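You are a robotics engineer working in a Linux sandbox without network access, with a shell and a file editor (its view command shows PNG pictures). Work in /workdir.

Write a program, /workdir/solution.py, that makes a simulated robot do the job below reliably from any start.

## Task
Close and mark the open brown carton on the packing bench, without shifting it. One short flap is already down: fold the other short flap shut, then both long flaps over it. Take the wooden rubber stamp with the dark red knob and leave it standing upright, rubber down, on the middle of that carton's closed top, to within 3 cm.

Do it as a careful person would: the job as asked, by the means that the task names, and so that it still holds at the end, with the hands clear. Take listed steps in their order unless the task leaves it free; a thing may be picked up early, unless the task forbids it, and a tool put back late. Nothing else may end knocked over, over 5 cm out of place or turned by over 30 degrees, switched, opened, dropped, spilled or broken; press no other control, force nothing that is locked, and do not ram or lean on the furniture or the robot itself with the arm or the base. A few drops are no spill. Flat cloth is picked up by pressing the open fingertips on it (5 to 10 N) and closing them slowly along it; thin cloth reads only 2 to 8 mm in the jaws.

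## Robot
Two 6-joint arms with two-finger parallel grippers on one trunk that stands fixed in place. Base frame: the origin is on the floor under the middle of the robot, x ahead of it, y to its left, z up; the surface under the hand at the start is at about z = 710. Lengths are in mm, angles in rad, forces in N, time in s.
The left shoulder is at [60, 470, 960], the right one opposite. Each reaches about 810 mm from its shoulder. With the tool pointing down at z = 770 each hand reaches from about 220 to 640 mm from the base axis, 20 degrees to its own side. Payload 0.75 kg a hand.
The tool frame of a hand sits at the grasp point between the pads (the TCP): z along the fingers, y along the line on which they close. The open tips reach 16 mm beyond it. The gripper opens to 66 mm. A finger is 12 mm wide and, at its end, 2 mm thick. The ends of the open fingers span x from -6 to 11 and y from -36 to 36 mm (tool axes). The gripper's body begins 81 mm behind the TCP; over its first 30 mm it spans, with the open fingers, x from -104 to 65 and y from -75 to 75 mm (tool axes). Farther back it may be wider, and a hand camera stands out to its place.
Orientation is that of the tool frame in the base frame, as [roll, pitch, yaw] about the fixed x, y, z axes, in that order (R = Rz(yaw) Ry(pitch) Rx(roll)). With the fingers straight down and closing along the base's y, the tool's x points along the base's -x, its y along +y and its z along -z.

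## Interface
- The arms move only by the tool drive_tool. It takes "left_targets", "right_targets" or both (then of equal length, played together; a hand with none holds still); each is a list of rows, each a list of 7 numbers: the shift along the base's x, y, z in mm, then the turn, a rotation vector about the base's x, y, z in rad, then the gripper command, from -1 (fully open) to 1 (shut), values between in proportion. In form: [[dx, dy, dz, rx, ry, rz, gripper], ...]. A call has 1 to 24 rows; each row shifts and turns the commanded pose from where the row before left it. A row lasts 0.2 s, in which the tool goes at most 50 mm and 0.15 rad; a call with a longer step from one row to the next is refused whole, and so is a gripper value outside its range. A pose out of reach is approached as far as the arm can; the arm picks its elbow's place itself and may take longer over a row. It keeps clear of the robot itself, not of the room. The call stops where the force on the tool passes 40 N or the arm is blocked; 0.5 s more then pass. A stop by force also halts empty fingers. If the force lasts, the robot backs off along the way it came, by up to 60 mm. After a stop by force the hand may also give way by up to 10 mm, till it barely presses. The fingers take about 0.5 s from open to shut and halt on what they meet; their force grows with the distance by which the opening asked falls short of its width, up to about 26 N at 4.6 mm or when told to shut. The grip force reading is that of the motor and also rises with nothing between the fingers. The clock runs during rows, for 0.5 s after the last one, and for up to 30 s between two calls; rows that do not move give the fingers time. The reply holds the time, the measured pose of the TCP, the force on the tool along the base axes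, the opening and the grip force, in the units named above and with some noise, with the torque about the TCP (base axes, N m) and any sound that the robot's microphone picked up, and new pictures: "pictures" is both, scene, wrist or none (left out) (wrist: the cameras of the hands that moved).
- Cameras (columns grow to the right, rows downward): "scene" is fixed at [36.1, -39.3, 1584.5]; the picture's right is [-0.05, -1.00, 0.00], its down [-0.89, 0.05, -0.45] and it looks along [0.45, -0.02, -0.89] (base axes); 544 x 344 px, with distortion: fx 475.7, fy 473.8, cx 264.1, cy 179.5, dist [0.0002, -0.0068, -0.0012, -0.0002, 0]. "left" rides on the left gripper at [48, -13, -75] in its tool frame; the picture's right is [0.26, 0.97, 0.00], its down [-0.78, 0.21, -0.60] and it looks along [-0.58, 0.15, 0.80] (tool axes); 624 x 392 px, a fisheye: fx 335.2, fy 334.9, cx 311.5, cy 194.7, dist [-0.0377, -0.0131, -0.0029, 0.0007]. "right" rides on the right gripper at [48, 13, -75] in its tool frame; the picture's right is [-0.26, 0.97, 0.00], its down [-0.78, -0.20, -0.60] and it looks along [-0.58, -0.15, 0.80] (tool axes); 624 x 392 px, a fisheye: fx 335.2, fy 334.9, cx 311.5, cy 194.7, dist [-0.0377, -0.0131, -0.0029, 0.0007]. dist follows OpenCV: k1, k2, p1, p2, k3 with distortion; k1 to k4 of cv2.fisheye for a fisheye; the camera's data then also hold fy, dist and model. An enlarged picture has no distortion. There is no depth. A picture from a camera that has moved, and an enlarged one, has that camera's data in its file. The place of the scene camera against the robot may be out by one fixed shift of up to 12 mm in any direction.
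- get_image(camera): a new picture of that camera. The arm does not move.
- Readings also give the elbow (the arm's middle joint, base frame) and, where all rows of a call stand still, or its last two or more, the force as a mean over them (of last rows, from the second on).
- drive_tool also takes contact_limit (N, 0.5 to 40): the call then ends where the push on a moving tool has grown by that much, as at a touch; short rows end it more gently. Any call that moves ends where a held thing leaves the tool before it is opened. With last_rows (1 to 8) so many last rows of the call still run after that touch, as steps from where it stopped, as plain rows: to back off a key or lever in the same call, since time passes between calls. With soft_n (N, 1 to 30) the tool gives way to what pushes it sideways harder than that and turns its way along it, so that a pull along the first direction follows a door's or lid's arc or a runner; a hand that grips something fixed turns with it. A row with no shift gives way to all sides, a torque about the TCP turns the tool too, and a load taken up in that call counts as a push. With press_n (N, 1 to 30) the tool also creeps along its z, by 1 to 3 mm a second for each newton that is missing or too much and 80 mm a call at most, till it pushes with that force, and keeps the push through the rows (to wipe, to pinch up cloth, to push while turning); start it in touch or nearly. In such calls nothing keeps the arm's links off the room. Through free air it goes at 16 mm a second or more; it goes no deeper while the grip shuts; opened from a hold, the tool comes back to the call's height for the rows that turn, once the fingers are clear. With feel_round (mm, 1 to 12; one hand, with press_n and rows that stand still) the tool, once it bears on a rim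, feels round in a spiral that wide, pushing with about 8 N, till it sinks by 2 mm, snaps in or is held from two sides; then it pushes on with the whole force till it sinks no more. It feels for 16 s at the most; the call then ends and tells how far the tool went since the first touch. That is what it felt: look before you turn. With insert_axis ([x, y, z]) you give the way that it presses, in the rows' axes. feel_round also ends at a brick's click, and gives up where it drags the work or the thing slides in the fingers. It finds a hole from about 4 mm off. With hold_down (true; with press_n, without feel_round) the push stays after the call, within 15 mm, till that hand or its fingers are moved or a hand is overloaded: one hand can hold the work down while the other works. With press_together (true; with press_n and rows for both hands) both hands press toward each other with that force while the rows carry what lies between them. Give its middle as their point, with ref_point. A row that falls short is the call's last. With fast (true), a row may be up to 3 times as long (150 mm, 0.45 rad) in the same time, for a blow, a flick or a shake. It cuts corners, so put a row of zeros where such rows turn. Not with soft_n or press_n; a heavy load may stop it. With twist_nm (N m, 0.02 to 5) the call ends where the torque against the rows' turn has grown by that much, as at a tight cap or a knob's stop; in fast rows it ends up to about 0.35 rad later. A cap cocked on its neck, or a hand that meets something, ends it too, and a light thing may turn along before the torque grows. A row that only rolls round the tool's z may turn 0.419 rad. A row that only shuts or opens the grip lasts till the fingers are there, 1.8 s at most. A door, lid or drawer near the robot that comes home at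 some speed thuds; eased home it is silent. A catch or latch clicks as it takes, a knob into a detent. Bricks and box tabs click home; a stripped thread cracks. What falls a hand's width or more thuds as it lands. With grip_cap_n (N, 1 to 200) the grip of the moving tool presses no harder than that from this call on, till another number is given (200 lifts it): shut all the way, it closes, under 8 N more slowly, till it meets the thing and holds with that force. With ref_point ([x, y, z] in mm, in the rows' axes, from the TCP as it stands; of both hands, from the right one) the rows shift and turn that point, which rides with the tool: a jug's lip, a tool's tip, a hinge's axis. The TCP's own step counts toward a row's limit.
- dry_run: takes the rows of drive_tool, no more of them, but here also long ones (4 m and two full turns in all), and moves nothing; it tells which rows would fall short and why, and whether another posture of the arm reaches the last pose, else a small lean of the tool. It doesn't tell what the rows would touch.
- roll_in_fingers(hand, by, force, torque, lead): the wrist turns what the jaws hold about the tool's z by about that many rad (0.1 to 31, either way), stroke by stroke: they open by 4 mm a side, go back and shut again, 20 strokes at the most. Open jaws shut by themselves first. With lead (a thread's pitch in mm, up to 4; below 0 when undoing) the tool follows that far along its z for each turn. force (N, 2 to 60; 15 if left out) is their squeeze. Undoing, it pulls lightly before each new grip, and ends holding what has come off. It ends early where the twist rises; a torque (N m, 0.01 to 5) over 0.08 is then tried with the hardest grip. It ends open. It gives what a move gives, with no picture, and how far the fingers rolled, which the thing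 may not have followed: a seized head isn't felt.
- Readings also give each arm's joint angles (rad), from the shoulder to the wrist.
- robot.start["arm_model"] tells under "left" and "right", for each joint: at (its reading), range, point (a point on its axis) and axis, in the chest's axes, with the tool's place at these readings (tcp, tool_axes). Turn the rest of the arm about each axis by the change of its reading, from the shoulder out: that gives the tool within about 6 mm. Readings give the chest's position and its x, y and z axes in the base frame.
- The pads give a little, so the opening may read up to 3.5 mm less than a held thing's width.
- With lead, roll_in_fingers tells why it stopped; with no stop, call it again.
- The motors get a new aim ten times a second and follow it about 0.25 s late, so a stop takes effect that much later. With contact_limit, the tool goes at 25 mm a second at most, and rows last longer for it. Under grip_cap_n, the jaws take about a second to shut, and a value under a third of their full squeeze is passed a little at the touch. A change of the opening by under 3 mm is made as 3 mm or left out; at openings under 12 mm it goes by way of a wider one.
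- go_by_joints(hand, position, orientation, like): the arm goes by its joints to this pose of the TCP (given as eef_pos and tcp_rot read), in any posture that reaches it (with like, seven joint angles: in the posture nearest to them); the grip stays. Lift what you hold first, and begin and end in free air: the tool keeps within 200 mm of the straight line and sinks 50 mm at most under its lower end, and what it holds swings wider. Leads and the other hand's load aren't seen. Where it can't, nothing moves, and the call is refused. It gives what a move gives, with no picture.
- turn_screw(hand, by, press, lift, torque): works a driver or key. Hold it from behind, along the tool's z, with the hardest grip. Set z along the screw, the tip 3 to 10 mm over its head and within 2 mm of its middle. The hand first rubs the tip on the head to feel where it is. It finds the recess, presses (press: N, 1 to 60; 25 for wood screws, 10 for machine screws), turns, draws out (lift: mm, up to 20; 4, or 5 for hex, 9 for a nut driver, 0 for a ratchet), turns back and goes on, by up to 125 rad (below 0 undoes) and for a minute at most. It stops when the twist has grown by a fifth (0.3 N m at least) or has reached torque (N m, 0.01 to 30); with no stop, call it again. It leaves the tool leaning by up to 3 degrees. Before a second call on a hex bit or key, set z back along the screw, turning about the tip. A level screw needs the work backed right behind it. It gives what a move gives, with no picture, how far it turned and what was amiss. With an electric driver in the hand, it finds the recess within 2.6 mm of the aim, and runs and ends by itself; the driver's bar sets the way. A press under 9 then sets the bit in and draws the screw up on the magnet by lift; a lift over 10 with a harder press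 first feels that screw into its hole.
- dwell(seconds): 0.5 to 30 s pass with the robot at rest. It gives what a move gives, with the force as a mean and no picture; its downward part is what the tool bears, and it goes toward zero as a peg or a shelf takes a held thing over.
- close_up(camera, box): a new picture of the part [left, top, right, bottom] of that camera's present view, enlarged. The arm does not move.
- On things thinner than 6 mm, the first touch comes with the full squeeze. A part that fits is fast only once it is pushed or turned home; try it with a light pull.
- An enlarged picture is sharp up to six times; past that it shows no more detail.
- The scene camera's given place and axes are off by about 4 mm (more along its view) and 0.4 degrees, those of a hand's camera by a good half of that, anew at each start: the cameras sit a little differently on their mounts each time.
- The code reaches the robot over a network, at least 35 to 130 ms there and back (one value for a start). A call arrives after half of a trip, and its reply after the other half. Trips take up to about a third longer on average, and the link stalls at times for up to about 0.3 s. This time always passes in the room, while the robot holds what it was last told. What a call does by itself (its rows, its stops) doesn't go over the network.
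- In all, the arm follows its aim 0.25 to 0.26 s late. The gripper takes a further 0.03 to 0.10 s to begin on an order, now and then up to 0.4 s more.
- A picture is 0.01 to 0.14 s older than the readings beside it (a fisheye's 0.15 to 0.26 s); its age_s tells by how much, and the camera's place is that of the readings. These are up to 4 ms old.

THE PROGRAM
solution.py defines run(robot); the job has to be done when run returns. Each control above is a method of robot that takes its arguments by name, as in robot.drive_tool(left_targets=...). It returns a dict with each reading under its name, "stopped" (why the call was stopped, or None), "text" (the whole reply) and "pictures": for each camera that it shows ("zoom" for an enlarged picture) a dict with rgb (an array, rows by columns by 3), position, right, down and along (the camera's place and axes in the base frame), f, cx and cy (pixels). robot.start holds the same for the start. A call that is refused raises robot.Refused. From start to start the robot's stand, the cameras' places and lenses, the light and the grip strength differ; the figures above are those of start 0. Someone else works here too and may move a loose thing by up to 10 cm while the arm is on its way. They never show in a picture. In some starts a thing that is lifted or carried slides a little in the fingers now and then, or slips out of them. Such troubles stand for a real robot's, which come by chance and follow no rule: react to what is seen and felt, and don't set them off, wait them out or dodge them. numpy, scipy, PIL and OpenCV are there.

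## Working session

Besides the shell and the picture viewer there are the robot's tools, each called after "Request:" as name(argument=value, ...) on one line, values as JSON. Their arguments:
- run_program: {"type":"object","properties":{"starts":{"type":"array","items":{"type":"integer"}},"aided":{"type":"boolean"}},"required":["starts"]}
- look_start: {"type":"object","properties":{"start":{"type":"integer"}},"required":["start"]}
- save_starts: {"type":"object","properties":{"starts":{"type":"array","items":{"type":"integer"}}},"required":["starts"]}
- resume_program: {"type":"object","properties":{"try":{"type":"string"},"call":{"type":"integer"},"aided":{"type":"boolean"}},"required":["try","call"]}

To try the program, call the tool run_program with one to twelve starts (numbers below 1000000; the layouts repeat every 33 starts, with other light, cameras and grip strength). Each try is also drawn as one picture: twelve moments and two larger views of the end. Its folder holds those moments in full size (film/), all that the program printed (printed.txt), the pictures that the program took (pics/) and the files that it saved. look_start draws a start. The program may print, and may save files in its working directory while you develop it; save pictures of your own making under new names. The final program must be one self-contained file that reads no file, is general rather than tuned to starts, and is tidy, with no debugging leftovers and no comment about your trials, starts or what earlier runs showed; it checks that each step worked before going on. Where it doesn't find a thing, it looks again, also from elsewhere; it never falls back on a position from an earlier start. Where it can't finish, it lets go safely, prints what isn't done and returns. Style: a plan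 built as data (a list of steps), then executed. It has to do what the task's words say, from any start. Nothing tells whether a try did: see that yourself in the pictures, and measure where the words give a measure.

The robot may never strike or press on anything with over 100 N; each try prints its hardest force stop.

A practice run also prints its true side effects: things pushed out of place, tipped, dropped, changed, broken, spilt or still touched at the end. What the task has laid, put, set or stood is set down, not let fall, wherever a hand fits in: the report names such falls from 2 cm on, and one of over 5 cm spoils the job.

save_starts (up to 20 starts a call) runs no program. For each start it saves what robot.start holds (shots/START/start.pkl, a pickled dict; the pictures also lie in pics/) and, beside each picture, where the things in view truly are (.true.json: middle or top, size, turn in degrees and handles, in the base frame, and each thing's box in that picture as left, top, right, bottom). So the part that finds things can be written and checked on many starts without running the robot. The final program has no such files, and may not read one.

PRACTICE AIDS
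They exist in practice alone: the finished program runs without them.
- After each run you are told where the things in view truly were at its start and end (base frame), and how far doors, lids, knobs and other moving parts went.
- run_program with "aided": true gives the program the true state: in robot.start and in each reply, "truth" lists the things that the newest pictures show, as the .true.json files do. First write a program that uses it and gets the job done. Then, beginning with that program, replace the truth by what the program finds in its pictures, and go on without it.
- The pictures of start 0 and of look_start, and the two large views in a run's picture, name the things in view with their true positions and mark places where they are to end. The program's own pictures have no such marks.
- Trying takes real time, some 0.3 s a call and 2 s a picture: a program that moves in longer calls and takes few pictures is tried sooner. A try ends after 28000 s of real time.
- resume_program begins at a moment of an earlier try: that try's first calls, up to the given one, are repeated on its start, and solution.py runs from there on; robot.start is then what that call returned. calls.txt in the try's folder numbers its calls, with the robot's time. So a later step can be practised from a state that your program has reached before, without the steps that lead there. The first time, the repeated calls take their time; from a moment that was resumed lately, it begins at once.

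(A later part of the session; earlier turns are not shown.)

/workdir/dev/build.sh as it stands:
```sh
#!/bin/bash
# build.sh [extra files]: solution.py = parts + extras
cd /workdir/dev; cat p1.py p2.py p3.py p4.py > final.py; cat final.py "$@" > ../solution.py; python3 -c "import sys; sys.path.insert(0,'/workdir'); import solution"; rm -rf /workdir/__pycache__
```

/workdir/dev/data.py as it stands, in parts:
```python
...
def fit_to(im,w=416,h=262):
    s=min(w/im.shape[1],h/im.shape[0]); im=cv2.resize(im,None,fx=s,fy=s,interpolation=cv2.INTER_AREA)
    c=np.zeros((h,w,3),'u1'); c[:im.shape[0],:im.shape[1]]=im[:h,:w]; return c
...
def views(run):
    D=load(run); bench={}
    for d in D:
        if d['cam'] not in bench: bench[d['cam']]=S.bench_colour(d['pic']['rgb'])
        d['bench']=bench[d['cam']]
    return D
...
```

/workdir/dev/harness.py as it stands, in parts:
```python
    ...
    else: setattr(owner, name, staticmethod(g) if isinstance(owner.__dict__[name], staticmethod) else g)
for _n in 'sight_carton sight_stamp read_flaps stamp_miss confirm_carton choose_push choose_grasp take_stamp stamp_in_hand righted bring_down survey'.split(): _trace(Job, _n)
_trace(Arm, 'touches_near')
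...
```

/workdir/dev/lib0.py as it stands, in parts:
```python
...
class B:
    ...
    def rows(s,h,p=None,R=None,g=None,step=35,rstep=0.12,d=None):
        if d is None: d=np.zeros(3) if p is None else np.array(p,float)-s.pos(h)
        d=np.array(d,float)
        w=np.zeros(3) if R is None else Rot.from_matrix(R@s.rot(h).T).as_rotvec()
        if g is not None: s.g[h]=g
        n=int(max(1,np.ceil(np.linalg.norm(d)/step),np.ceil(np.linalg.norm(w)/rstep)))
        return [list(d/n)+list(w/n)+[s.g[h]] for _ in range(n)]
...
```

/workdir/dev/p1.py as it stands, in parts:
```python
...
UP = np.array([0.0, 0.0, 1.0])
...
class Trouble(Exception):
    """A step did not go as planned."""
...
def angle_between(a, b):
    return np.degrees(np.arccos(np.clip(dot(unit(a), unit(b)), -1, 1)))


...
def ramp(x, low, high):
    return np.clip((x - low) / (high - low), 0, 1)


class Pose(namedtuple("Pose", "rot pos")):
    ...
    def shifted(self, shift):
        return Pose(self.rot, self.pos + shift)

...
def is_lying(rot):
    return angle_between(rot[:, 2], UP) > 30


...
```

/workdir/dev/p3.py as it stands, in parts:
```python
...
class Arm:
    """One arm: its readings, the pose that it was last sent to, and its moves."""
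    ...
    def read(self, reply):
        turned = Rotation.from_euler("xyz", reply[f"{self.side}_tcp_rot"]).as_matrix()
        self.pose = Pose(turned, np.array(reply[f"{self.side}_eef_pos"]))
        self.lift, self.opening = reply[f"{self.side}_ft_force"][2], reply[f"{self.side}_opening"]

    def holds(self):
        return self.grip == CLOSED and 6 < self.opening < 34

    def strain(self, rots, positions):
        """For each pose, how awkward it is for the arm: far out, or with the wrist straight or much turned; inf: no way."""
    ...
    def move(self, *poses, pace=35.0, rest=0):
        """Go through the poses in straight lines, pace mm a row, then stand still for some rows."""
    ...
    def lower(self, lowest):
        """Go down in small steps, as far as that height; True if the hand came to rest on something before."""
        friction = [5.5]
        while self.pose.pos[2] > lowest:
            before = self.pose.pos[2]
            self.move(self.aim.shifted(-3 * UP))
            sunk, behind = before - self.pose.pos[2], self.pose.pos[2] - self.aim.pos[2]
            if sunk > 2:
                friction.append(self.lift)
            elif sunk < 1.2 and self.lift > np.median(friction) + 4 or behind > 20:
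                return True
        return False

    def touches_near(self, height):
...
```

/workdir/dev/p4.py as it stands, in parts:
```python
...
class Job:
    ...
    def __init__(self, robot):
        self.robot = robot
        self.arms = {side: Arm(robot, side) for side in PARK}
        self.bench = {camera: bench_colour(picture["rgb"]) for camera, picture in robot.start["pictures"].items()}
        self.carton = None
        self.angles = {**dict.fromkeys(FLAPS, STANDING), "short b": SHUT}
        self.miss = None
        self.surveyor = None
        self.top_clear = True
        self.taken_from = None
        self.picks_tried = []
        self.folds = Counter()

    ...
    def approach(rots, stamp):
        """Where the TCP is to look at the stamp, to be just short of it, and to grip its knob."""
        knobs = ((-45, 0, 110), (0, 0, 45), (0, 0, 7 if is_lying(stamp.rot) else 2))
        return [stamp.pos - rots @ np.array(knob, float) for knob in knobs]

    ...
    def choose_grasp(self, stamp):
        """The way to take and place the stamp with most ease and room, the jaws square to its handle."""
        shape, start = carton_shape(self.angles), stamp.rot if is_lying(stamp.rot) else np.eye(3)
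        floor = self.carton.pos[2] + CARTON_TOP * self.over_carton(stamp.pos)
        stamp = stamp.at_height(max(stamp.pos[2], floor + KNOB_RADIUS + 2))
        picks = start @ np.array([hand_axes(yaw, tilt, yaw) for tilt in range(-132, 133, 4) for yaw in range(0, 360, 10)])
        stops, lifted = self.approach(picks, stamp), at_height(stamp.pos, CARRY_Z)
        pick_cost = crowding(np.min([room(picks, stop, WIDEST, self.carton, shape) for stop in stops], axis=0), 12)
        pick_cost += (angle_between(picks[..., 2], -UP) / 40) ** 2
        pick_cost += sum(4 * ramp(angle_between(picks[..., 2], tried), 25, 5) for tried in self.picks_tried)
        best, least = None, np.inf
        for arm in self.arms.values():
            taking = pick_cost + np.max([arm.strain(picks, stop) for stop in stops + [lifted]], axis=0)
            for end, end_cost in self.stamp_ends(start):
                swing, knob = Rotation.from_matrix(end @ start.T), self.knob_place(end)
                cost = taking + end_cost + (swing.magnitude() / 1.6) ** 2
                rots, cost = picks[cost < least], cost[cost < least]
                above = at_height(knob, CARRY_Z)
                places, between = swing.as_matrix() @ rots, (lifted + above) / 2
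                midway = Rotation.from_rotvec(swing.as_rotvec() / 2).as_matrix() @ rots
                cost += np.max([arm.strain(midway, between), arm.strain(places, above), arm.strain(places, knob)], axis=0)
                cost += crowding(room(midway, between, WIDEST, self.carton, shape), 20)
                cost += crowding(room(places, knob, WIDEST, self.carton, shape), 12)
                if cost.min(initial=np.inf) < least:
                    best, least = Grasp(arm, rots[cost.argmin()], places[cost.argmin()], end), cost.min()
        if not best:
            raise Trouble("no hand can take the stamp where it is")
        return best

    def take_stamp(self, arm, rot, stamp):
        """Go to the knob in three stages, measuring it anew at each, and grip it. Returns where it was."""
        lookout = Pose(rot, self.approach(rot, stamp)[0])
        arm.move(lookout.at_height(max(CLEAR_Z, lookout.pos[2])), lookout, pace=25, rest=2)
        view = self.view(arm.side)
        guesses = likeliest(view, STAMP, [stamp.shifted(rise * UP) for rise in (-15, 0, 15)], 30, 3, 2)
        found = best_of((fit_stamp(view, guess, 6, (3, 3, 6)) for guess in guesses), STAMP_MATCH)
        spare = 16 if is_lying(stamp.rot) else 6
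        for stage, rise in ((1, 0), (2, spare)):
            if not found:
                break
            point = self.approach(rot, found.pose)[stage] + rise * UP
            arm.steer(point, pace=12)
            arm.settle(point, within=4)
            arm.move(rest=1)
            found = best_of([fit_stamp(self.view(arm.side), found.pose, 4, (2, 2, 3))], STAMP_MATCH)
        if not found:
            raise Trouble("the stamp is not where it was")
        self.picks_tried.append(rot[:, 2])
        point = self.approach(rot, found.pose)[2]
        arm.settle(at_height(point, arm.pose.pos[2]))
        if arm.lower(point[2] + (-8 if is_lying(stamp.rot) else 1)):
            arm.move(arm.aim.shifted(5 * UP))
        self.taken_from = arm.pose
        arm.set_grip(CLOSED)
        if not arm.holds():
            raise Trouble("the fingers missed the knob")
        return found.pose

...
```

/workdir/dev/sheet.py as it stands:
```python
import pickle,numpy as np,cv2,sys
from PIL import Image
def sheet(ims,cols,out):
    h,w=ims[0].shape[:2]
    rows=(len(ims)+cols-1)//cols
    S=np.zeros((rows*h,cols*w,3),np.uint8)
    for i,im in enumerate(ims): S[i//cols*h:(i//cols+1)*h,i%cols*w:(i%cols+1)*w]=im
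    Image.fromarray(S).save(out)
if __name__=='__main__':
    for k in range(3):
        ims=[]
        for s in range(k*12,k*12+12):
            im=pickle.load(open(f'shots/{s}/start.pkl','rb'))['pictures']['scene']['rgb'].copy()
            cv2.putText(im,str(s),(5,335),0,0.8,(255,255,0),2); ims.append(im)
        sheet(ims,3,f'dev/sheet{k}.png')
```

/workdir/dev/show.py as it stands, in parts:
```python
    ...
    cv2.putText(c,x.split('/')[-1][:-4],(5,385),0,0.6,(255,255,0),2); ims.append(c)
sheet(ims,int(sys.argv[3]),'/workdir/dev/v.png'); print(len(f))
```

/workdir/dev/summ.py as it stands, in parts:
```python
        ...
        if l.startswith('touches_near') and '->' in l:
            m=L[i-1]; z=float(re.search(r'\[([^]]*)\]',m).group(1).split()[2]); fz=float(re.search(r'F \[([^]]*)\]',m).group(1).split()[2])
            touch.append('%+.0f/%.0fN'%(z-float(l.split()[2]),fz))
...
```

```bash
cd /workdir && python3 dev/summ.py 010 | cut -c1-230; for s in 100 109 103 106 112 115 113 116; do echo "-- $s"; awk '/^choose_grasp/{f=1} /^take_stamp/{f=0} f&&/^fit_stamp/{print $0}' runs/010_start$s/rep.txt | sed 's/fit_stamp -> Fit(//; s/yaw.*s\([01]\.\)/s\1/; s/)//' | tr '\n' '|' ; echo; done
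cat > dev/t15.py <<'E'
import os; os.environ['MOD']='final'
from data import *
ims=[]
for run in sys.argv[1:]:
    D=[d for d in views(run) if d['tag'] in('take_stamp','stamp_in_hand')]
    for d in D[:4]:
        im=fit_to((255*(d['pic']['rgb']/255.)**0.7).astype('u1'),400,252); cv2.putText(im,run[9:]+d['tag'][:6],(5,245),0,0.5,(255,255,0),1); ims.append(im)
sheet(ims,4,'/workdir/dev/v.png')
E
python3 dev/t15.py 010_start109 010_start103 010_start106 010_start100
```

```text
100 C ['420.0, 101.0'] t178 Fmax 23 [('right', '-40', '56')] ['+2/10N', '-0/12N', '+2/10N', '-3/9N'] err [13. -5.] z881 tilt 0 miss [' [14.9 -6.1 0. ]'] []
103 C ['420.0, 100.0'] t252 Fmax 24 [('right', '130', '48'), ('right', '130', '48'), ('right', '130', '48')] ['+2/9N', '+0/16N', '+0/12N', '+1/12N'] err [-5.  8.] z881 tilt 0 miss [' [-4. 6.8 0. ]'] ['take_stamp TROUBLE the stamp 
106 C ['420.0, 100.0'] t207 Fmax 21 [('right', '130', '48'), ('right', '-40', '56')] ['+3/11N', '+5/10N', '+4/12N', '+2/10N'] err [ 2. -4.] z881 tilt 0 miss [' [ 2.9 -4.4 0. ]'] ['take_stamp TROUBLE the stamp is not where it was']
109 C ['420.0, 100.0'] t222 Fmax 25 [('right', '130', '48'), ('right', '130', '48')] ['+5/10N', '-3/15N', '-2/13N', '-1/10N'] err [ 6. -4.] z881 tilt 0 miss [' [ 7.3 -5. 0. ]'] ['take_stamp TROUBLE the stamp is not where it was']
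112 C ['420.0, 100.0'] t186 Fmax 23 [('right', '-40', '56')] ['+1/8N', '-0/10N', '+2/12N', '-5/10N'] err [1. 8.] z881 tilt 0 miss [' [0.1 6.5 0. ]'] []
113 C ['420.0, 49.0'] t194 Fmax 23 [('right', '-30', '48')] ['+1/10N', '-2/16N', '-1/10N', '-3/10N'] err [8. 1.] z881 tilt 0 miss [' [ 8. -0.2 0. ]'] []
115 C ['420.0, 100.0'] t189 Fmax 31 [('right', '140', '48')] ['+4/10N', '-1/12N', '-1/11N', '-1/11N'] err [0. 9.] z881 tilt 0 miss [' [ 1.6 10.2 0. ]'] []
116 C ['421.0, 50.0'] t181 Fmax 26 [('right', '-30', '44')] ['+4/10N', '-2/16N', '+4/11N', '-6/12N'] err [10. 10.] z881 tilt 0 miss [' [11.9 9.5 0. ]'] []
-- 100
[ 350.1 -152.6 777. ] s1.09 m0.67 sh1.00|[ 349.4 -152. 778.2] s1.09 m0.66 sh1.00|[ 352.9 -150.1 781.5] s1.08 m0.62 sh1.00|[ 355.1 -149.1 783.5] s1.28 m0.76 sh1.00|
-- 109
[ 361. -139. 780.9] s0.67 m0.27 sh1.00|[ 355.4 -130.1 768.8] s0.68 m0.29 sh1.00|[ 354.8 -129.3 784.1] s0.73 m0.35 sh1.00|[ 347. -119.6 770.8] s0.74 m0.39 sh1.00|[ 354.1 -125.9 768.8] s0.92 m0.51 sh0.60|[ 361.7 -140.1 780.8] s1.09 m0.50 sh0.60|
-- 103
[ 365.6 -136.4 789.9] s0.74 m0.34 sh1.00|[ 374.2 -140.9 792. ] s0.72 m0.33 sh1.00|[ 374.5 -145.4 792.4] s0.74 m0.31 sh1.00|[ 368.3 -136.6 789. ] s0.75 m0.33 sh1.00|[ 369.2 -135.5 794.3] s0.78 m0.37 sh1.00|[ 368.5 -132.4 789. ] s0.80 m0.43 sh1.00|[ 370.1 -139.7 785.8] s1.03 m0.55 sh0.60|[ 367.9 -144.3 788.6] s1.05 m0.50 sh0.64|
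-- 106
[ 361.9 -145.4 788.6] s0.74 m0.32 sh1.00|[ 362.3 -148.5 792.9] s0.75 m0.32 sh1.00|[ 363.1 -150.3 790.2] s1.06 m0.63 sh1.00|[ 365. -150.1 790.1] s1.05 m0.62 sh1.00|[ 365.9 -150.2 792. ] s1.10 m0.64 sh1.00|[ 368. -150. 791.8] s1.32 m0.81 sh1.00|
-- 112
[ 363.7 -145.4 784.6] s1.07 m0.68 sh1.00|[ 364.1 -145.8 783.5] s1.07 m0.68 sh1.00|[ 365.3 -147.8 785.9] s1.09 m0.64 sh1.00|[ 366.7 -148.1 787. ] s1.28 m0.77 sh1.00|
-- 115
[ 357.5 -147.4 783.4] s0.71 m0.28 sh1.00|[ 336.4 -127.7 762.2] s0.71 m0.37 sh1.00|[ 331.9 -115.9 760.9] s0.78 m0.46 sh0.76|[ 346. -126.6 772.2] s0.84 m0.49 sh0.62|
-- 113
[ 363.4 -201.8 785.9] s1.07 m0.65 sh1.00|[ 363.5 -201.8 786.6] s1.07 m0.65 sh1.00|[ 361.7 -202. 787.6] s1.17 m0.67 sh1.00|[ 363.5 -199.9 787.9] s1.31 m0.82 sh1.00|
-- 116
[ 363.6 -199.6 778.7] s1.19 m0.74 sh1.00|[ 362.7 -199.3 779.4] s1.19 m0.74 sh1.00|[ 362.1 -200.8 780. ] s1.20 m0.70 sh1.00|[ 362.7 -201.3 780.1] s1.33 m0.81 sh1.00|
```

View /workdir/dev/v.png

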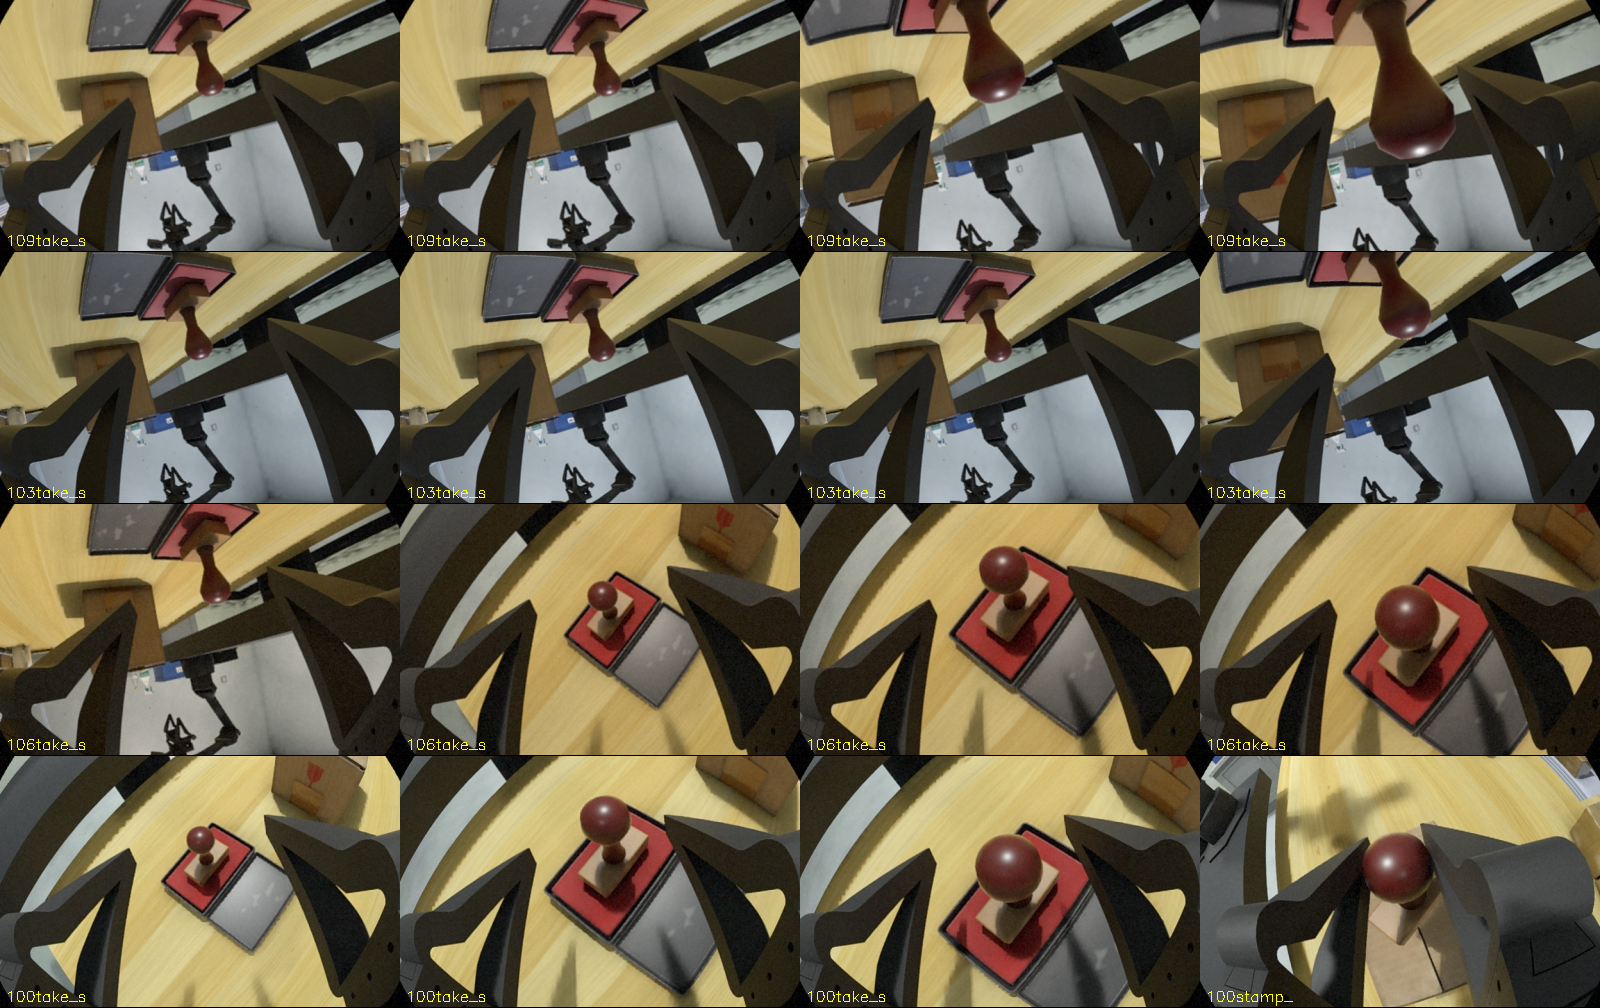

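```bash
cd /workdir/dev && python3 - <<'E'
def sub(p,a,b):
    assert p.count(a)==1,(p.count(a),a); return p.replace(a,b)
p=open('p4.py').read()
p=sub(p,'''        pick_cost += (angle_between(picks[..., 2], -UP) / 40) ** 2
        pick_cost += sum(4 * ramp(angle_between(picks[..., 2], tried), 25, 5) for tried in self.picks_tried)
''','''        pick_cost += (angle_between(picks[..., 2], -UP) / 40) ** 2
''')
p=sub(p,'''            taking = pick_cost + np.max([arm.strain(picks, stop) for stop in stops + [lifted]], axis=0)
''','''            sights = picks @ arm.sight
            taking = pick_cost + np.max([arm.strain(picks, stop) for stop in stops + [lifted]], axis=0)
            taking += 3 * ramp(angle_between(sights, -UP), 35, 80)
            taking += sum(3 * ramp(angle_between(sights, tried), 25, 5) for tried in self.sights_tried)
''')
p=sub(p,"        self.picks_tried.append(rot[:, 2])\n","")
p=sub(p,"self.picks_tried = []","self.sights_tried = []")
p=sub(p,"        lookout = Pose(rot, self.approach(rot, stamp)[0])\n","        self.sights_tried.append(rot @ arm.sight)\n        lookout = Pose(rot, self.approach(rot, stamp)[0])\n")
open('p4.py','w').write(p)
E
./build.sh harness.py; python3 t12.py | grep -v "short\|long"; cd ..; n=$(grep -n "^choose_grasp" runs/010_start100/rep.txt | head -1 | cut -d: -f1); tail -n +$n runs/010_start100/rep.txt | grep -v "flap_misfit\|carton\|read_flaps\|stamp_miss\|^survey" | head -48 | sed 's/b-90 f-90 l-90 r-90 C[^S]*//' | cut -c1-150
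```

```text
right R(yaw -30 tilt 40 lean 150) R(yaw -90 tilt 40 lean 90) 445 513 2.3s
right R(yaw -30 tilt 40 lean 150) R(yaw -90 tilt 40 lean 90) 429 513 2.3s
right R(yaw -30 tilt 40 lean 150) R(yaw -90 tilt 40 lean 90) 460 513 2.1s
right R(yaw -30 tilt 48 lean 150) R(yaw -100 tilt 48 lean 80) 478 513 2.6s
right R(yaw -30 tilt 48 lean 150) R(yaw -100 tilt 48 lean 80) 462 513 2.7s
right R(yaw -40 tilt 48 lean 140) R(yaw -100 tilt 48 lean 80) 471 513 2.4s
right R(yaw -40 tilt 56 lean 140) R(yaw -100 tilt 56 lean 80) 486 532 3.1s
right R(yaw -40 tilt 56 lean 140) R(yaw -100 tilt 56 lean 80) 470 532 3.3s
right R(yaw -50 tilt 56 lean 130) R(yaw -100 tilt 56 lean 80) 475 532 2.8s
choose_grasp  Pose([ 366.7 -155.9 781.7] z[ -1. -2. 100.]) -> right R(yaw -40 tilt 56 lean 140) R(yaw -100 tilt 56 lean 80) R(yaw 120 tilt 180 lean 0)
#106 r 14 t125 [323.2 -23.7 989. ] F [ -8. -14.3 -2.1] op 66.0 j [80. 0. 61. 2.]  S[364.0, -148.0, 761.0]/-90/0
#109 r 24 t131 [ 417.2 -196.8 886.6] F [3.5 1. 5.4] op 66.0 j [76. 45. 96. 50.]  S[364.0, -148.0, 761.0]/-90/0
fit_stamp -> Fit([ 350.1 -152.6 777. ] yaw 3 tilt 3 s1.09 m0.67 sh1.00)
fit_stamp -> Fit([ 349.4 -152. 778.2] yaw 3 tilt 2 s1.09 m0.66 sh1.00)
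#111 r 8 t134 [ 379.4 -178.1 802.7] F [4.5 0. 4.3] op 66.0 j [85. 47. 83. 41.]  S[364.0, -148.0, 761.0]/-90/0
#112 r 1 t134 [ 379.1 -178. 802.2] F [3.3 0.8 4.5] op 66.0 j [86. 47. 83. 41.]  S[364.0, -148.0, 761.0]/-90/0
fit_stamp -> Fit([ 352.9 -150.1 781.5] yaw 4 tilt 4 s1.08 m0.62 sh1.00)
#114 r 4 t136 [ 354.7 -153. 788. ] F [4.4 1.3 4.1] op 66.0 j [89. 50. 79. 40.]  S[364.0, -148.0, 761.0]/-90/0
#115 r 1 t137 [ 354.2 -152.9 787.6] F [ 2.9 -0.6 3.6] op 66.0 j [89. 50. 79. 40.]  S[364.0, -148.0, 761.0]/-90/0
fit_stamp -> Fit([ 355.1 -149.1 783.5] yaw 3 tilt 4 s1.28 m0.76 sh1.00)
#117 r 1 t138 [ 353. -151.2 786.3] F [-13.8 -7.5 6.1] op 66.0 j [89. 51. 79. 41.]  S[364.0, -148.0, 761.0]/-90/0
#118 r 1 t138 [ 356.6 -149.3 788. ] F [-14.6 -7.4 6.1] op 66.0 j [88. 51. 79. 41.]  S[364.0, -148.0, 761.0]/-90/0
#119 r 1 t139 [ 356.5 -149.2 786.7] F [-12.9 -7.5 5.8] op 66.0 j [87. 51. 79. 41.]  S[364.0, -148.0, 761.0]/-90/0
#120 r 1 t140 [ 355.7 -149.3 783.7] F [-13.8 -5.7 7.7] op 66.0 j [87. 51. 79. 41.]  S[364.0, -148.0, 761.0]/-90/0
#121 r 4 t142 [ 356.8 -149.1 783.3] F [-7.8 -3.6 5.8] op 24.8 j [87. 51. 79. 41.]  S[364.0, -148.0, 762.0]/-90/0
take_stamp  right R(yaw -40 tilt 56 lean 140) Pose([ 366.7 -155.9 781.7] z[ -1. -2. 100.]) -> Pose([ 355.1 -149.1 783.5] z[ -1. 7. 100.])
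#122 r 11 t145 [ 357.4 -148.5 922.4] F [-0.7 0.5 -9.6] op 24.8 j [85. 49. 92. 56.]  S[362.0, -147.0, 903.0]/-90/2
#123 r 1 t145 [ 357.3 -148.8 937.9] F [-1.6 0.5 -9.3] op 24.8 j [85. 49. 93. 58.]  S[362.0, -148.0, 919.0]/-90/2
#124 r 20 t150 [426. 97.9 950.4] F [-12.8 -17.5 0.3] op 24.8 j [ 65. 47. 33. 120.]  S[430.0, 93.0, 933.0]/-149/3
fit_stamp -> Fit([426.1 98.9 948.8] yaw -58 tilt 5 s1.03 m0.67 sh0.48)
fit_stamp -> Fit([425. 100.5 948.1] yaw -58 tilt 11 s0.98 m0.60 sh0.50)
fit_stamp -> Fit([426.2 99.3 948.5] yaw -59 tilt 3 s1.03 m0.67 sh0.49)
stamp_in_hand  right Pose([ 0.9 -1.1 0.9] z[ 85. 4. -52.]) -> Pose([-0.7 -0.1 1.8] z[ 85. 6. -53.])
righted right R(yaw -100 tilt 56 lean 80) Pose([-0.7 -0.1 1.8] z[ 85. 6. -53.]) [427.2 101.4 937. ] -> R(yaw -100 tilt 56 lean 80)
#126 r 1 t151 [426.1 98.1 950.6] F [-12.2 -15.6 1.1] op 24.8 j [ 65. 47. 33. 120.]  S[430.0, 93.0, 933.0]/-149/3
#127 r 5 t153 [427.7 100.4 925.2] F [3. 2.4 5. ] op 24.8 j [ 66. 52. 30. 114.]  S[433.0, 95.0, 907.0]/-149/2
#128 r 1 t153 [428. 100.2 921.1] F [2.9 1.7 5.2] op 24.8 j [ 67. 53. 30. 113.]  S[433.0, 95.0, 903.0]/-149/2
#129 r 1 t154 [427.8 100.7 919.3] F [2.3 2.7 5.6] op 24.8 j [ 67. 53. 30. 113.]  S[433.0, 95.0, 901.0]/-149/2
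#130 r 1 t155 [428.1 100.9 915.8] F [2.7 2.7 5.6] op 24.8 j [ 67. 54. 29. 112.]  S[434.0, 95.0, 897.0]/-149/2
#131 r 1 t156 [428.1 100.9 912.4] F [3.2 2.5 5.1] op 24.8 j [ 67. 54. 29. 111.]  S[434.0, 95.0, 894.0]/-149/2
#132 r 1 t156 [427.3 100.4 909.4] F [3.1 1.1 5. ] op 24.8 j [ 67. 55. 29. 111.]  S[433.0, 95.0, 891.0]/-149/2
#133 r 1 t157 [427.4 100.1 906.3] F [2.3 2.6 4.4] op 24.8 j [ 67. 56. 28. 110.]  S[433.0, 94.0, 888.0]/-149/2
#134 r 1 t158 [427. 100.4 904. ] F [2.7 2.1 5. ] op 24.8 j [ 68. 56. 28. 109.]  S[433.0, 94.0, 885.0]/-149/2
#135 r 1 t158 [427.2 100.3 900.8] F [-0.5 -2. 5.5] op 24.8 j [ 68. 57. 28. 109.]  S[433.0, 94.0, 882.0]/-149/2
#136 r 1 t159 [427.5 100.6 900.7] F [1.6 0.8 6.5] op 24.4 j [ 68. 58. 28. 108.]  S[433.0, 95.0, 882.0]/-149/2
#137 r 1 t160 [427.8 101.2 900.6] F [-0.4 -1.1 8.5] op 24.4 j [ 68. 58. 28. 107.]  S[434.0, 95.0, 882.0]/-149/2
#138 r 1 t161 [428.1 101.4 900.5] F [3.3 1.7 9.2] op 24.4 j [ 68. 59. 28. 106.]  S[434.0, 95.0, 882.0]/-149/2
touches_near right 903.7823370926676 -> True
bring_down right Pose([427.1 100.3 903.8] z[ 14. 82. -56.]) -> True
#139 r 4 t162 [427.9 100. 891.2] F [-1.1 -1.1 4.2] op 65.6 j [ 68. 58. 27. 107.]  S[433.0, 96.0, 881.0]/-150/0
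#140 r 8 t164 [418.5 54.6 929.5] F [11.7 15. -6.2] op 65.6 j [ 79. 53. 30. 112.]  S[433.0, 96.0, 881.0]/-150/0
#141 r 1 t165 [417.7 52.5 933.4] F [ 4.8 7.1 -8.1] op 65.6 j [ 79. 51. 30. 113.]  S[433.0, 96.0, 881.0]/-150/0
#142 r 17 t169 [ 255.7 -397.3 1035. ] F [10.5 4.2 4.1] op 65.6 j [122. 1. 87. 20.]  S[433.0, 96.0, 881.0]/-150/0
#145 r 14 t173 [320.4 -23.4 985.1] F [ -8.1 -16.1 -4.4] op 65.6 j [81. -0. 61. 3.]  S[433.0, 96.0, 881.0]/-150/0
fit_stamp -> Fit([436.8 92.3 917.9] yaw 122 tilt 0 s0.91 m0.49 sh1.00)
fit_stamp -> Fit([436.8 92.3 918.1] yaw 122 tilt 0 s0.91 m0.49 sh1.00)
fit_stamp -> Fit([437.5 91.7 902.2] yaw 60 tilt 7 s0.75 m0.36 sh1.00)
```

```bash
cd /workdir/dev && python3 - <<'E'
def sub(p,a,b):
    assert p.count(a)==1,(p.count(a),a); return p.replace(a,b)
p=open('p3.py').read()
p=sub(p,'''or behind > 20:
                return True
''','''or behind > 20:
                self.move(self.aim.shifted(min(behind, 6) * UP))
                return True
''')
p=sub(p,'''"""Go down in small steps, as far as that height; True if the hand came to rest on something before."""''','''"""Go down in small steps as far as that height; if the hand meets something before, ease off and return True."""''')
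open('p3.py','w').write(p)
p=open('p4.py').read()
p=sub(p,'''        if arm.lower(point[2] + (-8 if is_lying(stamp.rot) else 1)):
            arm.move(arm.aim.shifted(5 * UP))
''','''        arm.lower(point[2] + (-8 if is_lying(stamp.rot) else 1))
''')
open('p4.py','w').write(p)
s=open('summ.py').read().replace("m=L[i-1]; z=","m=L[i-2] if 'True' in l else L[i-1]; z="); open('summ.py','w').write(s)
E
cat > inject_drop.py <<'E'

# ---- dev: open the fingers once during the first carry
_drive, _INJ = Arm.drive, {}
def _drive_inj(self, rows):
    if 'k' not in _INJ:
        rng = np.random.default_rng(int(abs(self.robot.start['left_eef_pos'][0] * 977 + self.robot.start['right_eef_pos'][1] * 131)))
        _INJ['k'] = int(rng.choice([2, 3, 4, 6, 9, 14, 18, 22, 26, 32]))
        print('INJECT row', _INJ['k'])
    if self.holds() and _INJ['k'] > 0:
        if len(rows) >= _INJ['k']:
            k, _INJ['k'] = _INJ['k'], 0
            _drive(self, rows[:k] + [[0.0] * 6 + [0.0]] * 3)
            _drive(self, [[0.0] * 6 + [1.0]] * 3)
            self.aim = self.pose
            raise Trouble('injected drop')
        _INJ['k'] -= len(rows)
    _drive(self, rows)
Arm.drive = _drive_inj
E
./build.sh harness.py inject_drop.py
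```

```text
(no output)
```

Request:
run_program(starts=[120,121,122,123,124,125,126,127], aided=true)

```text
start 120: the program ran to its end; ended at 234 s after 190 calls; force stops 0; side effects: none; picture: runs/011_start120/film.png
truly, at the start (base frame, mm): packing carton right flap middle [420.0, 16.0, 866.0], turned to 5.0 degrees (shut -90.0, open 60.0); packing carton back flap middle [479.0, 100.0, 870.0], turned to 4.0 degrees (shut -90.0, open 60.0); packing carton front flap middle [360.0, 100.0, 870.0], turned to 6.0 degrees (shut -90.0, open 60.0); rubber stamp middle [364.0, -148.0, 761.0], turned -90.0 degrees; packing carton middle [420.0, 100.0, 773.0], turned -90.0 degrees; packing carton left flap middle [420.0, 153.0, 837.0], turned to -90.0 degrees (shut -90.0, open 60.0); ink pad middle [400.0, -148.0, 718.0], turned -90.0 degrees; jar candle middle [420.0, 100.0, 761.0], turned -90.0 degrees
truly, at the end (base frame, mm): packing carton right flap middle [421.0, 47.0, 837.0], turned to -90.0 degrees (shut -90.0, open 60.0); packing carton back flap middle [450.0, 100.0, 842.0], turned to -90.0 degrees (shut -90.0, open 60.0); packing carton front flap middle [392.0, 100.0, 842.0], turned to -90.0 degrees (shut -90.0, open 60.0); rubber stamp middle [409.0, 107.0, 881.0], turned 111.0 degrees; packing carton middle [421.0, 100.0, 773.0], turned -90.0 degrees; ink pad middle [400.0, -148.0, 718.0], turned -90.0 degrees; packing carton left flap middle [420.0, 154.0, 837.0], turned to -90.0 degrees (shut -90.0, open 60.0); jar candle middle [421.0, 100.0, 761.0], turned -90.0 degrees
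truly, parts that move: packing carton right flap turns from -90 (shut) to 60 (open) degrees: 5 at the start, -90 to 5 on the way, -90 at the end; packing carton back flap turns from -90 (shut) to 60 (open) degrees: 4 at the start, -90 to 4.1 on the way, -90 at the end; packing carton front flap turns from -90 (shut) to 60 (open) degrees: 6 at the start, -90 to 6 on the way, -90 at the end; packing carton left flap turns from -90 (shut) to 60 (open) degrees: -90 at the start, -90 to -90 on the way, -90 at the end; sheet end turns from -120 (shut) to 120 (open) degrees: 0 at the start, 0 to 0 on the way, 0 at the end
INJECT row 14
Setback: injected drop
The carton is shut, and the stamp stands 12 mm from the middle of its top.

start 121: the program ran to its end; ended at 238 s after 190 calls; force stops 0; side effects: none; picture: runs/011_start121/film.png
truly, at the start (base frame, mm): packing carton right flap middle [420.0, -34.0, 866.0], turned to 5.0 degrees (shut -90.0, open 60.0); packing carton back flap middle [479.0, 50.0, 870.0], turned to 4.0 degrees (shut -90.0, open 60.0); packing carton front flap middle [360.0, 50.0, 870.0], turned to 6.0 degrees (shut -90.0, open 60.0); rubber stamp middle [364.0, -198.0, 761.0], turned -90.0 degrees; packing carton middle [420.0, 50.0, 773.0], turned -90.0 degrees; packing carton left flap middle [420.0, 103.0, 837.0], turned to -90.0 degrees (shut -90.0, open 60.0); ink pad middle [400.0, -198.0, 718.0], turned -90.0 degrees; jar candle middle [420.0, 50.0, 761.0], turned -90.0 degrees
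truly, at the end (base frame, mm): packing carton right flap middle [420.0, -3.0, 837.0], turned to -90.0 degrees (shut -90.0, open 60.0); packing carton back flap middle [449.0, 50.0, 842.0], turned to -90.0 degrees (shut -90.0, open 60.0); packing carton front flap middle [391.0, 50.0, 842.0], turned to -90.0 degrees (shut -90.0, open 60.0); rubber stamp middle [414.0, 61.0, 881.0], turned -17.0 degrees; packing carton middle [420.0, 50.0, 773.0], turned -90.0 degrees; packing carton left flap middle [420.0, 104.0, 837.0], turned to -90.0 degrees (shut -90.0, open 60.0); ink pad middle [400.0, -198.0, 718.0], turned -90.0 degrees
truly, parts that move: packing carton right flap turns from -90 (shut) to 60 (open) degrees: 5 at the start, -90 to 5 on the way, -90 at the end; packing carton back flap turns from -90 (shut) to 60 (open) degrees: 4 at the start, -90 to 4.1 on the way, -90 at the end; packing carton front flap turns from -90 (shut) to 60 (open) degrees: 6 at the start, -90 to 6 on the way, -90 at the end; packing carton left flap turns from -90 (shut) to 60 (open) degrees: -90 at the start, -90 to -90 on the way, -90 at the end
INJECT row 3
Setback: injected drop
The carton is shut, and the stamp stands 13 mm from the middle of its top.

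start 122: the program ran to its end; ended at 382 s after 309 calls; force stops 0; side effects: stamp tipped; stamp was dropped, not set down; picture: runs/011_start122/film.png
truly, at the start (base frame, mm): packing carton right flap middle [420.0, 16.0, 866.0], turned to 5.0 degrees (shut -90.0, open 60.0); packing carton back flap middle [479.0, 100.0, 870.0], turned to 4.0 degrees (shut -90.0, open 60.0); packing carton front flap middle [360.0, 100.0, 870.0], turned to 6.0 degrees (shut -90.0, open 60.0); rubber stamp middle [364.0, -148.0, 761.0], turned -90.0 degrees; packing carton middle [420.0, 100.0, 773.0], turned -90.0 degrees; packing carton left flap middle [420.0, 153.0, 837.0], turned to -90.0 degrees (shut -90.0, open 60.0); ink pad middle [400.0, -148.0, 718.0], turned -90.0 degrees; jar candle middle [420.0, 100.0, 761.0], turned -90.0 degrees
truly, at the end (base frame, mm): packing carton right flap middle [420.0, 47.0, 837.0], turned to -90.0 degrees (shut -90.0, open 60.0); packing carton back flap middle [449.0, 100.0, 842.0], turned to -90.0 degrees (shut -90.0, open 60.0); packing carton front flap middle [391.0, 100.0, 842.0], turned to -90.0 degrees (shut -90.0, open 60.0); rubber stamp middle [334.0, -223.0, 728.0], turned -93.0 degrees; packing carton middle [420.0, 100.0, 773.0], turned -90.0 degrees; packing carton left flap middle [420.0, 154.0, 837.0], turned to -90.0 degrees (shut -90.0, open 60.0); jar candle middle [420.0, 100.0, 761.0], turned -90.0 degrees
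truly, parts that move: packing carton right flap turns from -90 (shut) to 60 (open) degrees: 5 at the start, -90 to 5 on the way, -90 at the end; packing carton back flap turns from -90 (shut) to 60 (open) degrees: 4 at the start, -90 to 4.1 on the way, -90 at the end; packing carton front flap turns from -90 (shut) to 60 (open) degrees: 6 at the start, -90 to 6 on the way, -90 at the end; packing carton left flap turns from -90 (shut) to 60 (open) degrees: -90 at the start, -90 to -90 on the way, -90 at the end; sheet end turns from -120 (shut) to 120 (open) degrees: 0 at the start, 0 to 0 on the way, 0 at the end
INJECT row 14
Setback: injected drop
Setback: the fingers missed the knob
Setback: the stamp is not where it was
Setback: the fingers missed the knob
Setback: the fingers missed the knob
Setback: the fingers missed the knob
Not done: stand the stamp on the middle of the top

start 123: the program ran to its end; ended at 222 s after 191 calls; force stops 0; side effects: none; picture: runs/011_start123/film.png
truly, at the start (base frame, mm): packing carton right flap middle [420.0, -35.0, 866.0], turned to 5.0 degrees (shut -90.0, open 60.0); packing carton back flap middle [479.0, 50.0, 870.0], turned to 4.0 degrees (shut -90.0, open 60.0); packing carton front flap middle [360.0, 50.0, 870.0], turned to 6.0 degrees (shut -90.0, open 60.0); rubber stamp middle [364.0, -198.0, 761.0], turned -90.0 degrees; packing carton middle [420.0, 50.0, 773.0], turned -90.0 degrees; packing carton left flap middle [420.0, 103.0, 837.0], turned to -90.0 degrees (shut -90.0, open 60.0); ink pad middle [400.0, -198.0, 718.0], turned -90.0 degrees; jar candle middle [420.0, 50.0, 761.0], turned -90.0 degrees
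truly, at the end (base frame, mm): packing carton right flap middle [420.0, -4.0, 837.0], turned to -90.0 degrees (shut -90.0, open 60.0); packing carton back flap middle [449.0, 49.0, 842.0], turned to -90.0 degrees (shut -90.0, open 60.0); packing carton front flap middle [391.0, 49.0, 842.0], turned to -90.0 degrees (shut -90.0, open 60.0); rubber stamp middle [423.0, 35.0, 881.0], turned -13.0 degrees; packing carton middle [420.0, 49.0, 773.0], turned -90.0 degrees; ink pad middle [400.0, -198.0, 718.0], turned -90.0 degrees; packing carton left flap middle [420.0, 103.0, 837.0], turned to -90.0 degrees (shut -90.0, open 60.0)
truly, parts that move: packing carton right flap turns from -90 (shut) to 60 (open) degrees: 5 at the start, -90 to 5 on the way, -90 at the end; packing carton back flap turns from -90 (shut) to 60 (open) degrees: 4 at the start, -90 to 4.1 on the way, -90 at the end; packing carton front flap turns from -90 (shut) to 60 (open) degrees: 6 at the start, -90 to 6 on the way, -90 at the end; packing carton left flap turns from -90 (shut) to 60 (open) degrees: -90 at the start, -90 to -90 on the way, -90 at the end; sheet end turns from -120 (shut) to 120 (open) degrees: 0 at the start, 0 to 0 on the way, 0 at the end
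INJECT row 3
Setback: injected drop
The carton is shut, and the stamp stands 15 mm from the middle of its top.

start 124: the program ran to its end; ended at 437 s after 355 calls; force stops 0; side effects: stamp tipped; stamp was dropped, not set down; picture: runs/011_start124/film.png
truly, at the start (base frame, mm): packing carton right flap middle [420.0, -34.0, 866.0], turned to 5.0 degrees (shut -90.0, open 60.0); packing carton back flap middle [479.0, 50.0, 870.0], turned to 4.0 degrees (shut -90.0, open 60.0); packing carton front flap middle [360.0, 50.0, 870.0], turned to 6.0 degrees (shut -90.0, open 60.0); rubber stamp middle [364.0, -198.0, 761.0], turned -90.0 degrees; packing carton middle [420.0, 50.0, 773.0], turned -90.0 degrees; packing carton left flap middle [420.0, 103.0, 837.0], turned to -90.0 degrees (shut -90.0, open 60.0); ink pad middle [400.0, -198.0, 718.0], turned -90.0 degrees; jar candle middle [420.0, 50.0, 761.0], turned -90.0 degrees
truly, at the end (base frame, mm): packing carton right flap middle [420.0, 2.0, 837.0], turned to -90.0 degrees (shut -90.0, open 60.0); packing carton back flap middle [449.0, 55.0, 842.0], turned to -90.0 degrees (shut -90.0, open 60.0); packing carton front flap middle [391.0, 55.0, 842.0], turned to -90.0 degrees (shut -90.0, open 60.0); rubber stamp middle [340.0, -114.0, 728.0], turned 107.0 degrees; packing carton middle [420.0, 55.0, 773.0], turned -90.0 degrees; packing carton left flap middle [421.0, 109.0, 837.0], turned to -90.0 degrees (shut -90.0, open 60.0); dispatch card middle [480.0, 600.0, 710.0], turned -87.0 degrees
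truly, parts that move: packing carton right flap turns from -90 (shut) to 60 (open) degrees: 5 at the start, -90 to 5 on the way, -90 at the end; packing carton back flap turns from -90 (shut) to 60 (open) degrees: 4 at the start, -90 to 4.1 on the way, -90 at the end; packing carton front flap turns from -90 (shut) to 60 (open) degrees: 6 at the start, -90 to 6 on the way, -90 at the end; packing carton left flap turns from -90 (shut) to 60 (open) degrees: -90 at the start, -90 to -90 on the way, -90 at the end; sheet end turns from -120 (shut) to 120 (open) degrees: 0 at the start, 0 to 0 on the way, 0 at the end; sheet end turns from -120 (shut) to 120 (open) degrees: 0 at the start, 0 to 0 on the way, 0 at the end; sheet end turns from -120 (shut) to 120 (open) degrees: 0 at the start, 0 to 0 on the way, 0 at the end
INJECT row 26
Setback: injected drop
Setback: the stamp does not come to rest on the top
Setback: the right arm was stopped: stopped in row 10 (right hand): the held thing left the tool; the commanded pose is now the measured one
Setback: the fingers missed the knob
Setback: the fingers missed the knob
Setback: the fingers missed the knob
Not done: stand the stamp on the middle of the top

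start 125: the program ran to its end; ended at 305 s after 267 calls; force stops 0; side effects: stamp tipped; stamp was dropped, not set down; picture: runs/011_start125/film.png
truly, at the start (base frame, mm): packing carton right flap middle [420.0, -35.0, 866.0], turned to 5.0 degrees (shut -90.0, open 60.0); packing carton back flap middle [479.0, 50.0, 870.0], turned to 4.0 degrees (shut -90.0, open 60.0); packing carton front flap middle [360.0, 50.0, 870.0], turned to 6.0 degrees (shut -90.0, open 60.0); rubber stamp middle [364.0, -198.0, 761.0], turned -90.0 degrees; packing carton middle [420.0, 50.0, 773.0], turned -90.0 degrees; packing carton left flap middle [420.0, 103.0, 837.0], turned to -90.0 degrees (shut -90.0, open 60.0); jar candle middle [420.0, 50.0, 761.0], turned -90.0 degrees; ink pad middle [400.0, -198.0, 718.0], turned -90.0 degrees
truly, at the end (base frame, mm): packing carton right flap middle [420.0, -3.0, 838.0], turned to -90.0 degrees (shut -90.0, open 60.0); packing carton back flap middle [449.0, 50.0, 842.0], turned to -90.0 degrees (shut -90.0, open 60.0); packing carton front flap middle [391.0, 50.0, 842.0], turned to -90.0 degrees (shut -90.0, open 60.0); rubber stamp middle [310.0, -206.0, 731.0], turned -90.0 degrees; packing carton middle [420.0, 50.0, 774.0], turned -90.0 degrees; packing carton left flap middle [420.0, 104.0, 838.0], turned to -90.0 degrees (shut -90.0, open 60.0)
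truly, parts that move: packing carton right flap turns from -90 (shut) to 60 (open) degrees: 5 at the start, -90 to 5 on the way, -90 at the end; packing carton back flap turns from -90 (shut) to 60 (open) degrees: 4 at the start, -90 to 4.1 on the way, -90 at the end; packing carton front flap turns from -90 (shut) to 60 (open) degrees: 6 at the start, -90 to 6 on the way, -90 at the end; packing carton left flap turns from -90 (shut) to 60 (open) degrees: -90 at the start, -90 to -90 on the way, -90 at the end; sheet end turns from -120 (shut) to 120 (open) degrees: 0 at the start, 0 to 0 on the way, 0 at the end
INJECT row 6
Setback: injected drop
Setback: the fingers missed the knob
Setback: the right hand does not see the carton
Setback: the right hand does not see the carton
Setback: the right hand does not see the carton
Setback: the right hand does not see the carton
Setback: the fingers missed the knob
Not done: stand the stamp on the middle of the top

start 126: the program ran to its end; ended at 243 s after 200 calls; force stops 0; side effects: stamp tipped; stamp was dropped, not set down; picture: runs/011_start126/film.png
truly, at the start (base frame, mm): packing carton right flap middle [420.0, -35.0, 866.0], turned to 5.0 degrees (shut -90.0, open 60.0); packing carton back flap middle [479.0, 50.0, 870.0], turned to 4.0 degrees (shut -90.0, open 60.0); packing carton front flap middle [360.0, 50.0, 870.0], turned to 6.0 degrees (shut -90.0, open 60.0); rubber stamp middle [364.0, -198.0, 761.0], turned -90.0 degrees; packing carton middle [420.0, 50.0, 773.0], turned -90.0 degrees; packing carton left flap middle [420.0, 103.0, 837.0], turned to -90.0 degrees (shut -90.0, open 60.0); jar candle middle [420.0, 50.0, 761.0], turned -90.0 degrees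; ink pad middle [400.0, -198.0, 718.0], turned -90.0 degrees
truly, at the end (base frame, mm): packing carton right flap middle [420.0, -3.0, 837.0], turned to -90.0 degrees (shut -90.0, open 60.0); packing carton back flap middle [449.0, 50.0, 842.0], turned to -90.0 degrees (shut -90.0, open 60.0); packing carton front flap middle [391.0, 50.0, 842.0], turned to -90.0 degrees (shut -90.0, open 60.0); rubber stamp middle [432.0, -60.0, 724.0], turned 76.0 degrees; packing carton middle [420.0, 50.0, 773.0], turned -90.0 degrees; packing carton left flap middle [420.0, 104.0, 837.0], turned to -90.0 degrees (shut -90.0, open 60.0); ink pad middle [400.0, -198.0, 718.0], turned -90.0 degrees
truly, parts that move: packing carton right flap turns from -90 (shut) to 60 (open) degrees: 5 at the start, -90 to 5 on the way, -90 at the end; packing carton back flap turns from -90 (shut) to 60 (open) degrees: 4 at the start, -90 to 4.1 on the way, -90 at the end; packing carton front flap turns from -90 (shut) to 60 (open) degrees: 6 at the start, -90 to 6 on the way, -90 at the end; packing carton left flap turns from -90 (shut) to 60 (open) degrees: -90 at the start, -90 to -90 on the way, -90 at the end
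INJECT row 18
Setback: injected drop
Setback: no hand can take the stamp where it is
Setback: no hand can take the stamp where it is
Setback: no hand can take the stamp where it is
Setback: no hand can take the stamp where it is
Setback: no hand can take the stamp where it is
Not done: stand the stamp on the middle of the top

start 127: the program ran to its end; ended at 233 s after 185 calls; force stops 0; side effects: none; picture: runs/011_start127/film.png
truly, at the start (base frame, mm): packing carton right flap middle [420.0, -34.0, 866.0], turned to 5.0 degrees (shut -90.0, open 60.0); packing carton back flap middle [479.0, 50.0, 870.0], turned to 4.0 degrees (shut -90.0, open 60.0); packing carton front flap middle [360.0, 50.0, 870.0], turned to 6.0 degrees (shut -90.0, open 60.0); rubber stamp middle [364.0, -198.0, 761.0], turned -90.0 degrees; packing carton middle [420.0, 50.0, 773.0], turned -90.0 degrees; packing carton left flap middle [420.0, 103.0, 837.0], turned to -90.0 degrees (shut -90.0, open 60.0); jar candle middle [420.0, 50.0, 761.0], turned -90.0 degrees; ink pad middle [400.0, -198.0, 718.0], turned -90.0 degrees
truly, at the end (base frame, mm): packing carton right flap middle [421.0, -3.0, 837.0], turned to -90.0 degrees (shut -90.0, open 60.0); packing carton back flap middle [450.0, 50.0, 842.0], turned to -90.0 degrees (shut -90.0, open 60.0); packing carton front flap middle [392.0, 50.0, 842.0], turned to -90.0 degrees (shut -90.0, open 60.0); rubber stamp middle [431.0, 48.0, 881.0], turned -24.0 degrees; packing carton middle [421.0, 50.0, 773.0], turned -90.0 degrees; packing carton left flap middle [421.0, 104.0, 837.0], turned to -90.0 degrees (shut -90.0, open 60.0); ink pad middle [400.0, -198.0, 718.0], turned -90.0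 degrees
truly, parts that move: packing carton right flap turns from -90 (shut) to 60 (open) degrees: 5 at the start, -90 to 5 on the way, -90 at the end; packing carton back flap turns from -90 (shut) to 60 (open) degrees: 4 at the start, -90 to 4.1 on the way, -90 at the end; packing carton front flap turns from -90 (shut) to 60 (open) degrees: 6 at the start, -90 to 6 on the way, -90 at the end; packing carton left flap turns from -90 (shut) to 60 (open) degrees: -90 at the start, -90 to -90 on the way, -90 at the end; sheet end turns from -120 (shut) to 120 (open) degrees: 0 at the start, 0 to 0 on the way, 0 at the end
INJECT row 32
Setback: injected drop
The carton is shut, and the stamp stands 13 mm from the middle of its top.
```

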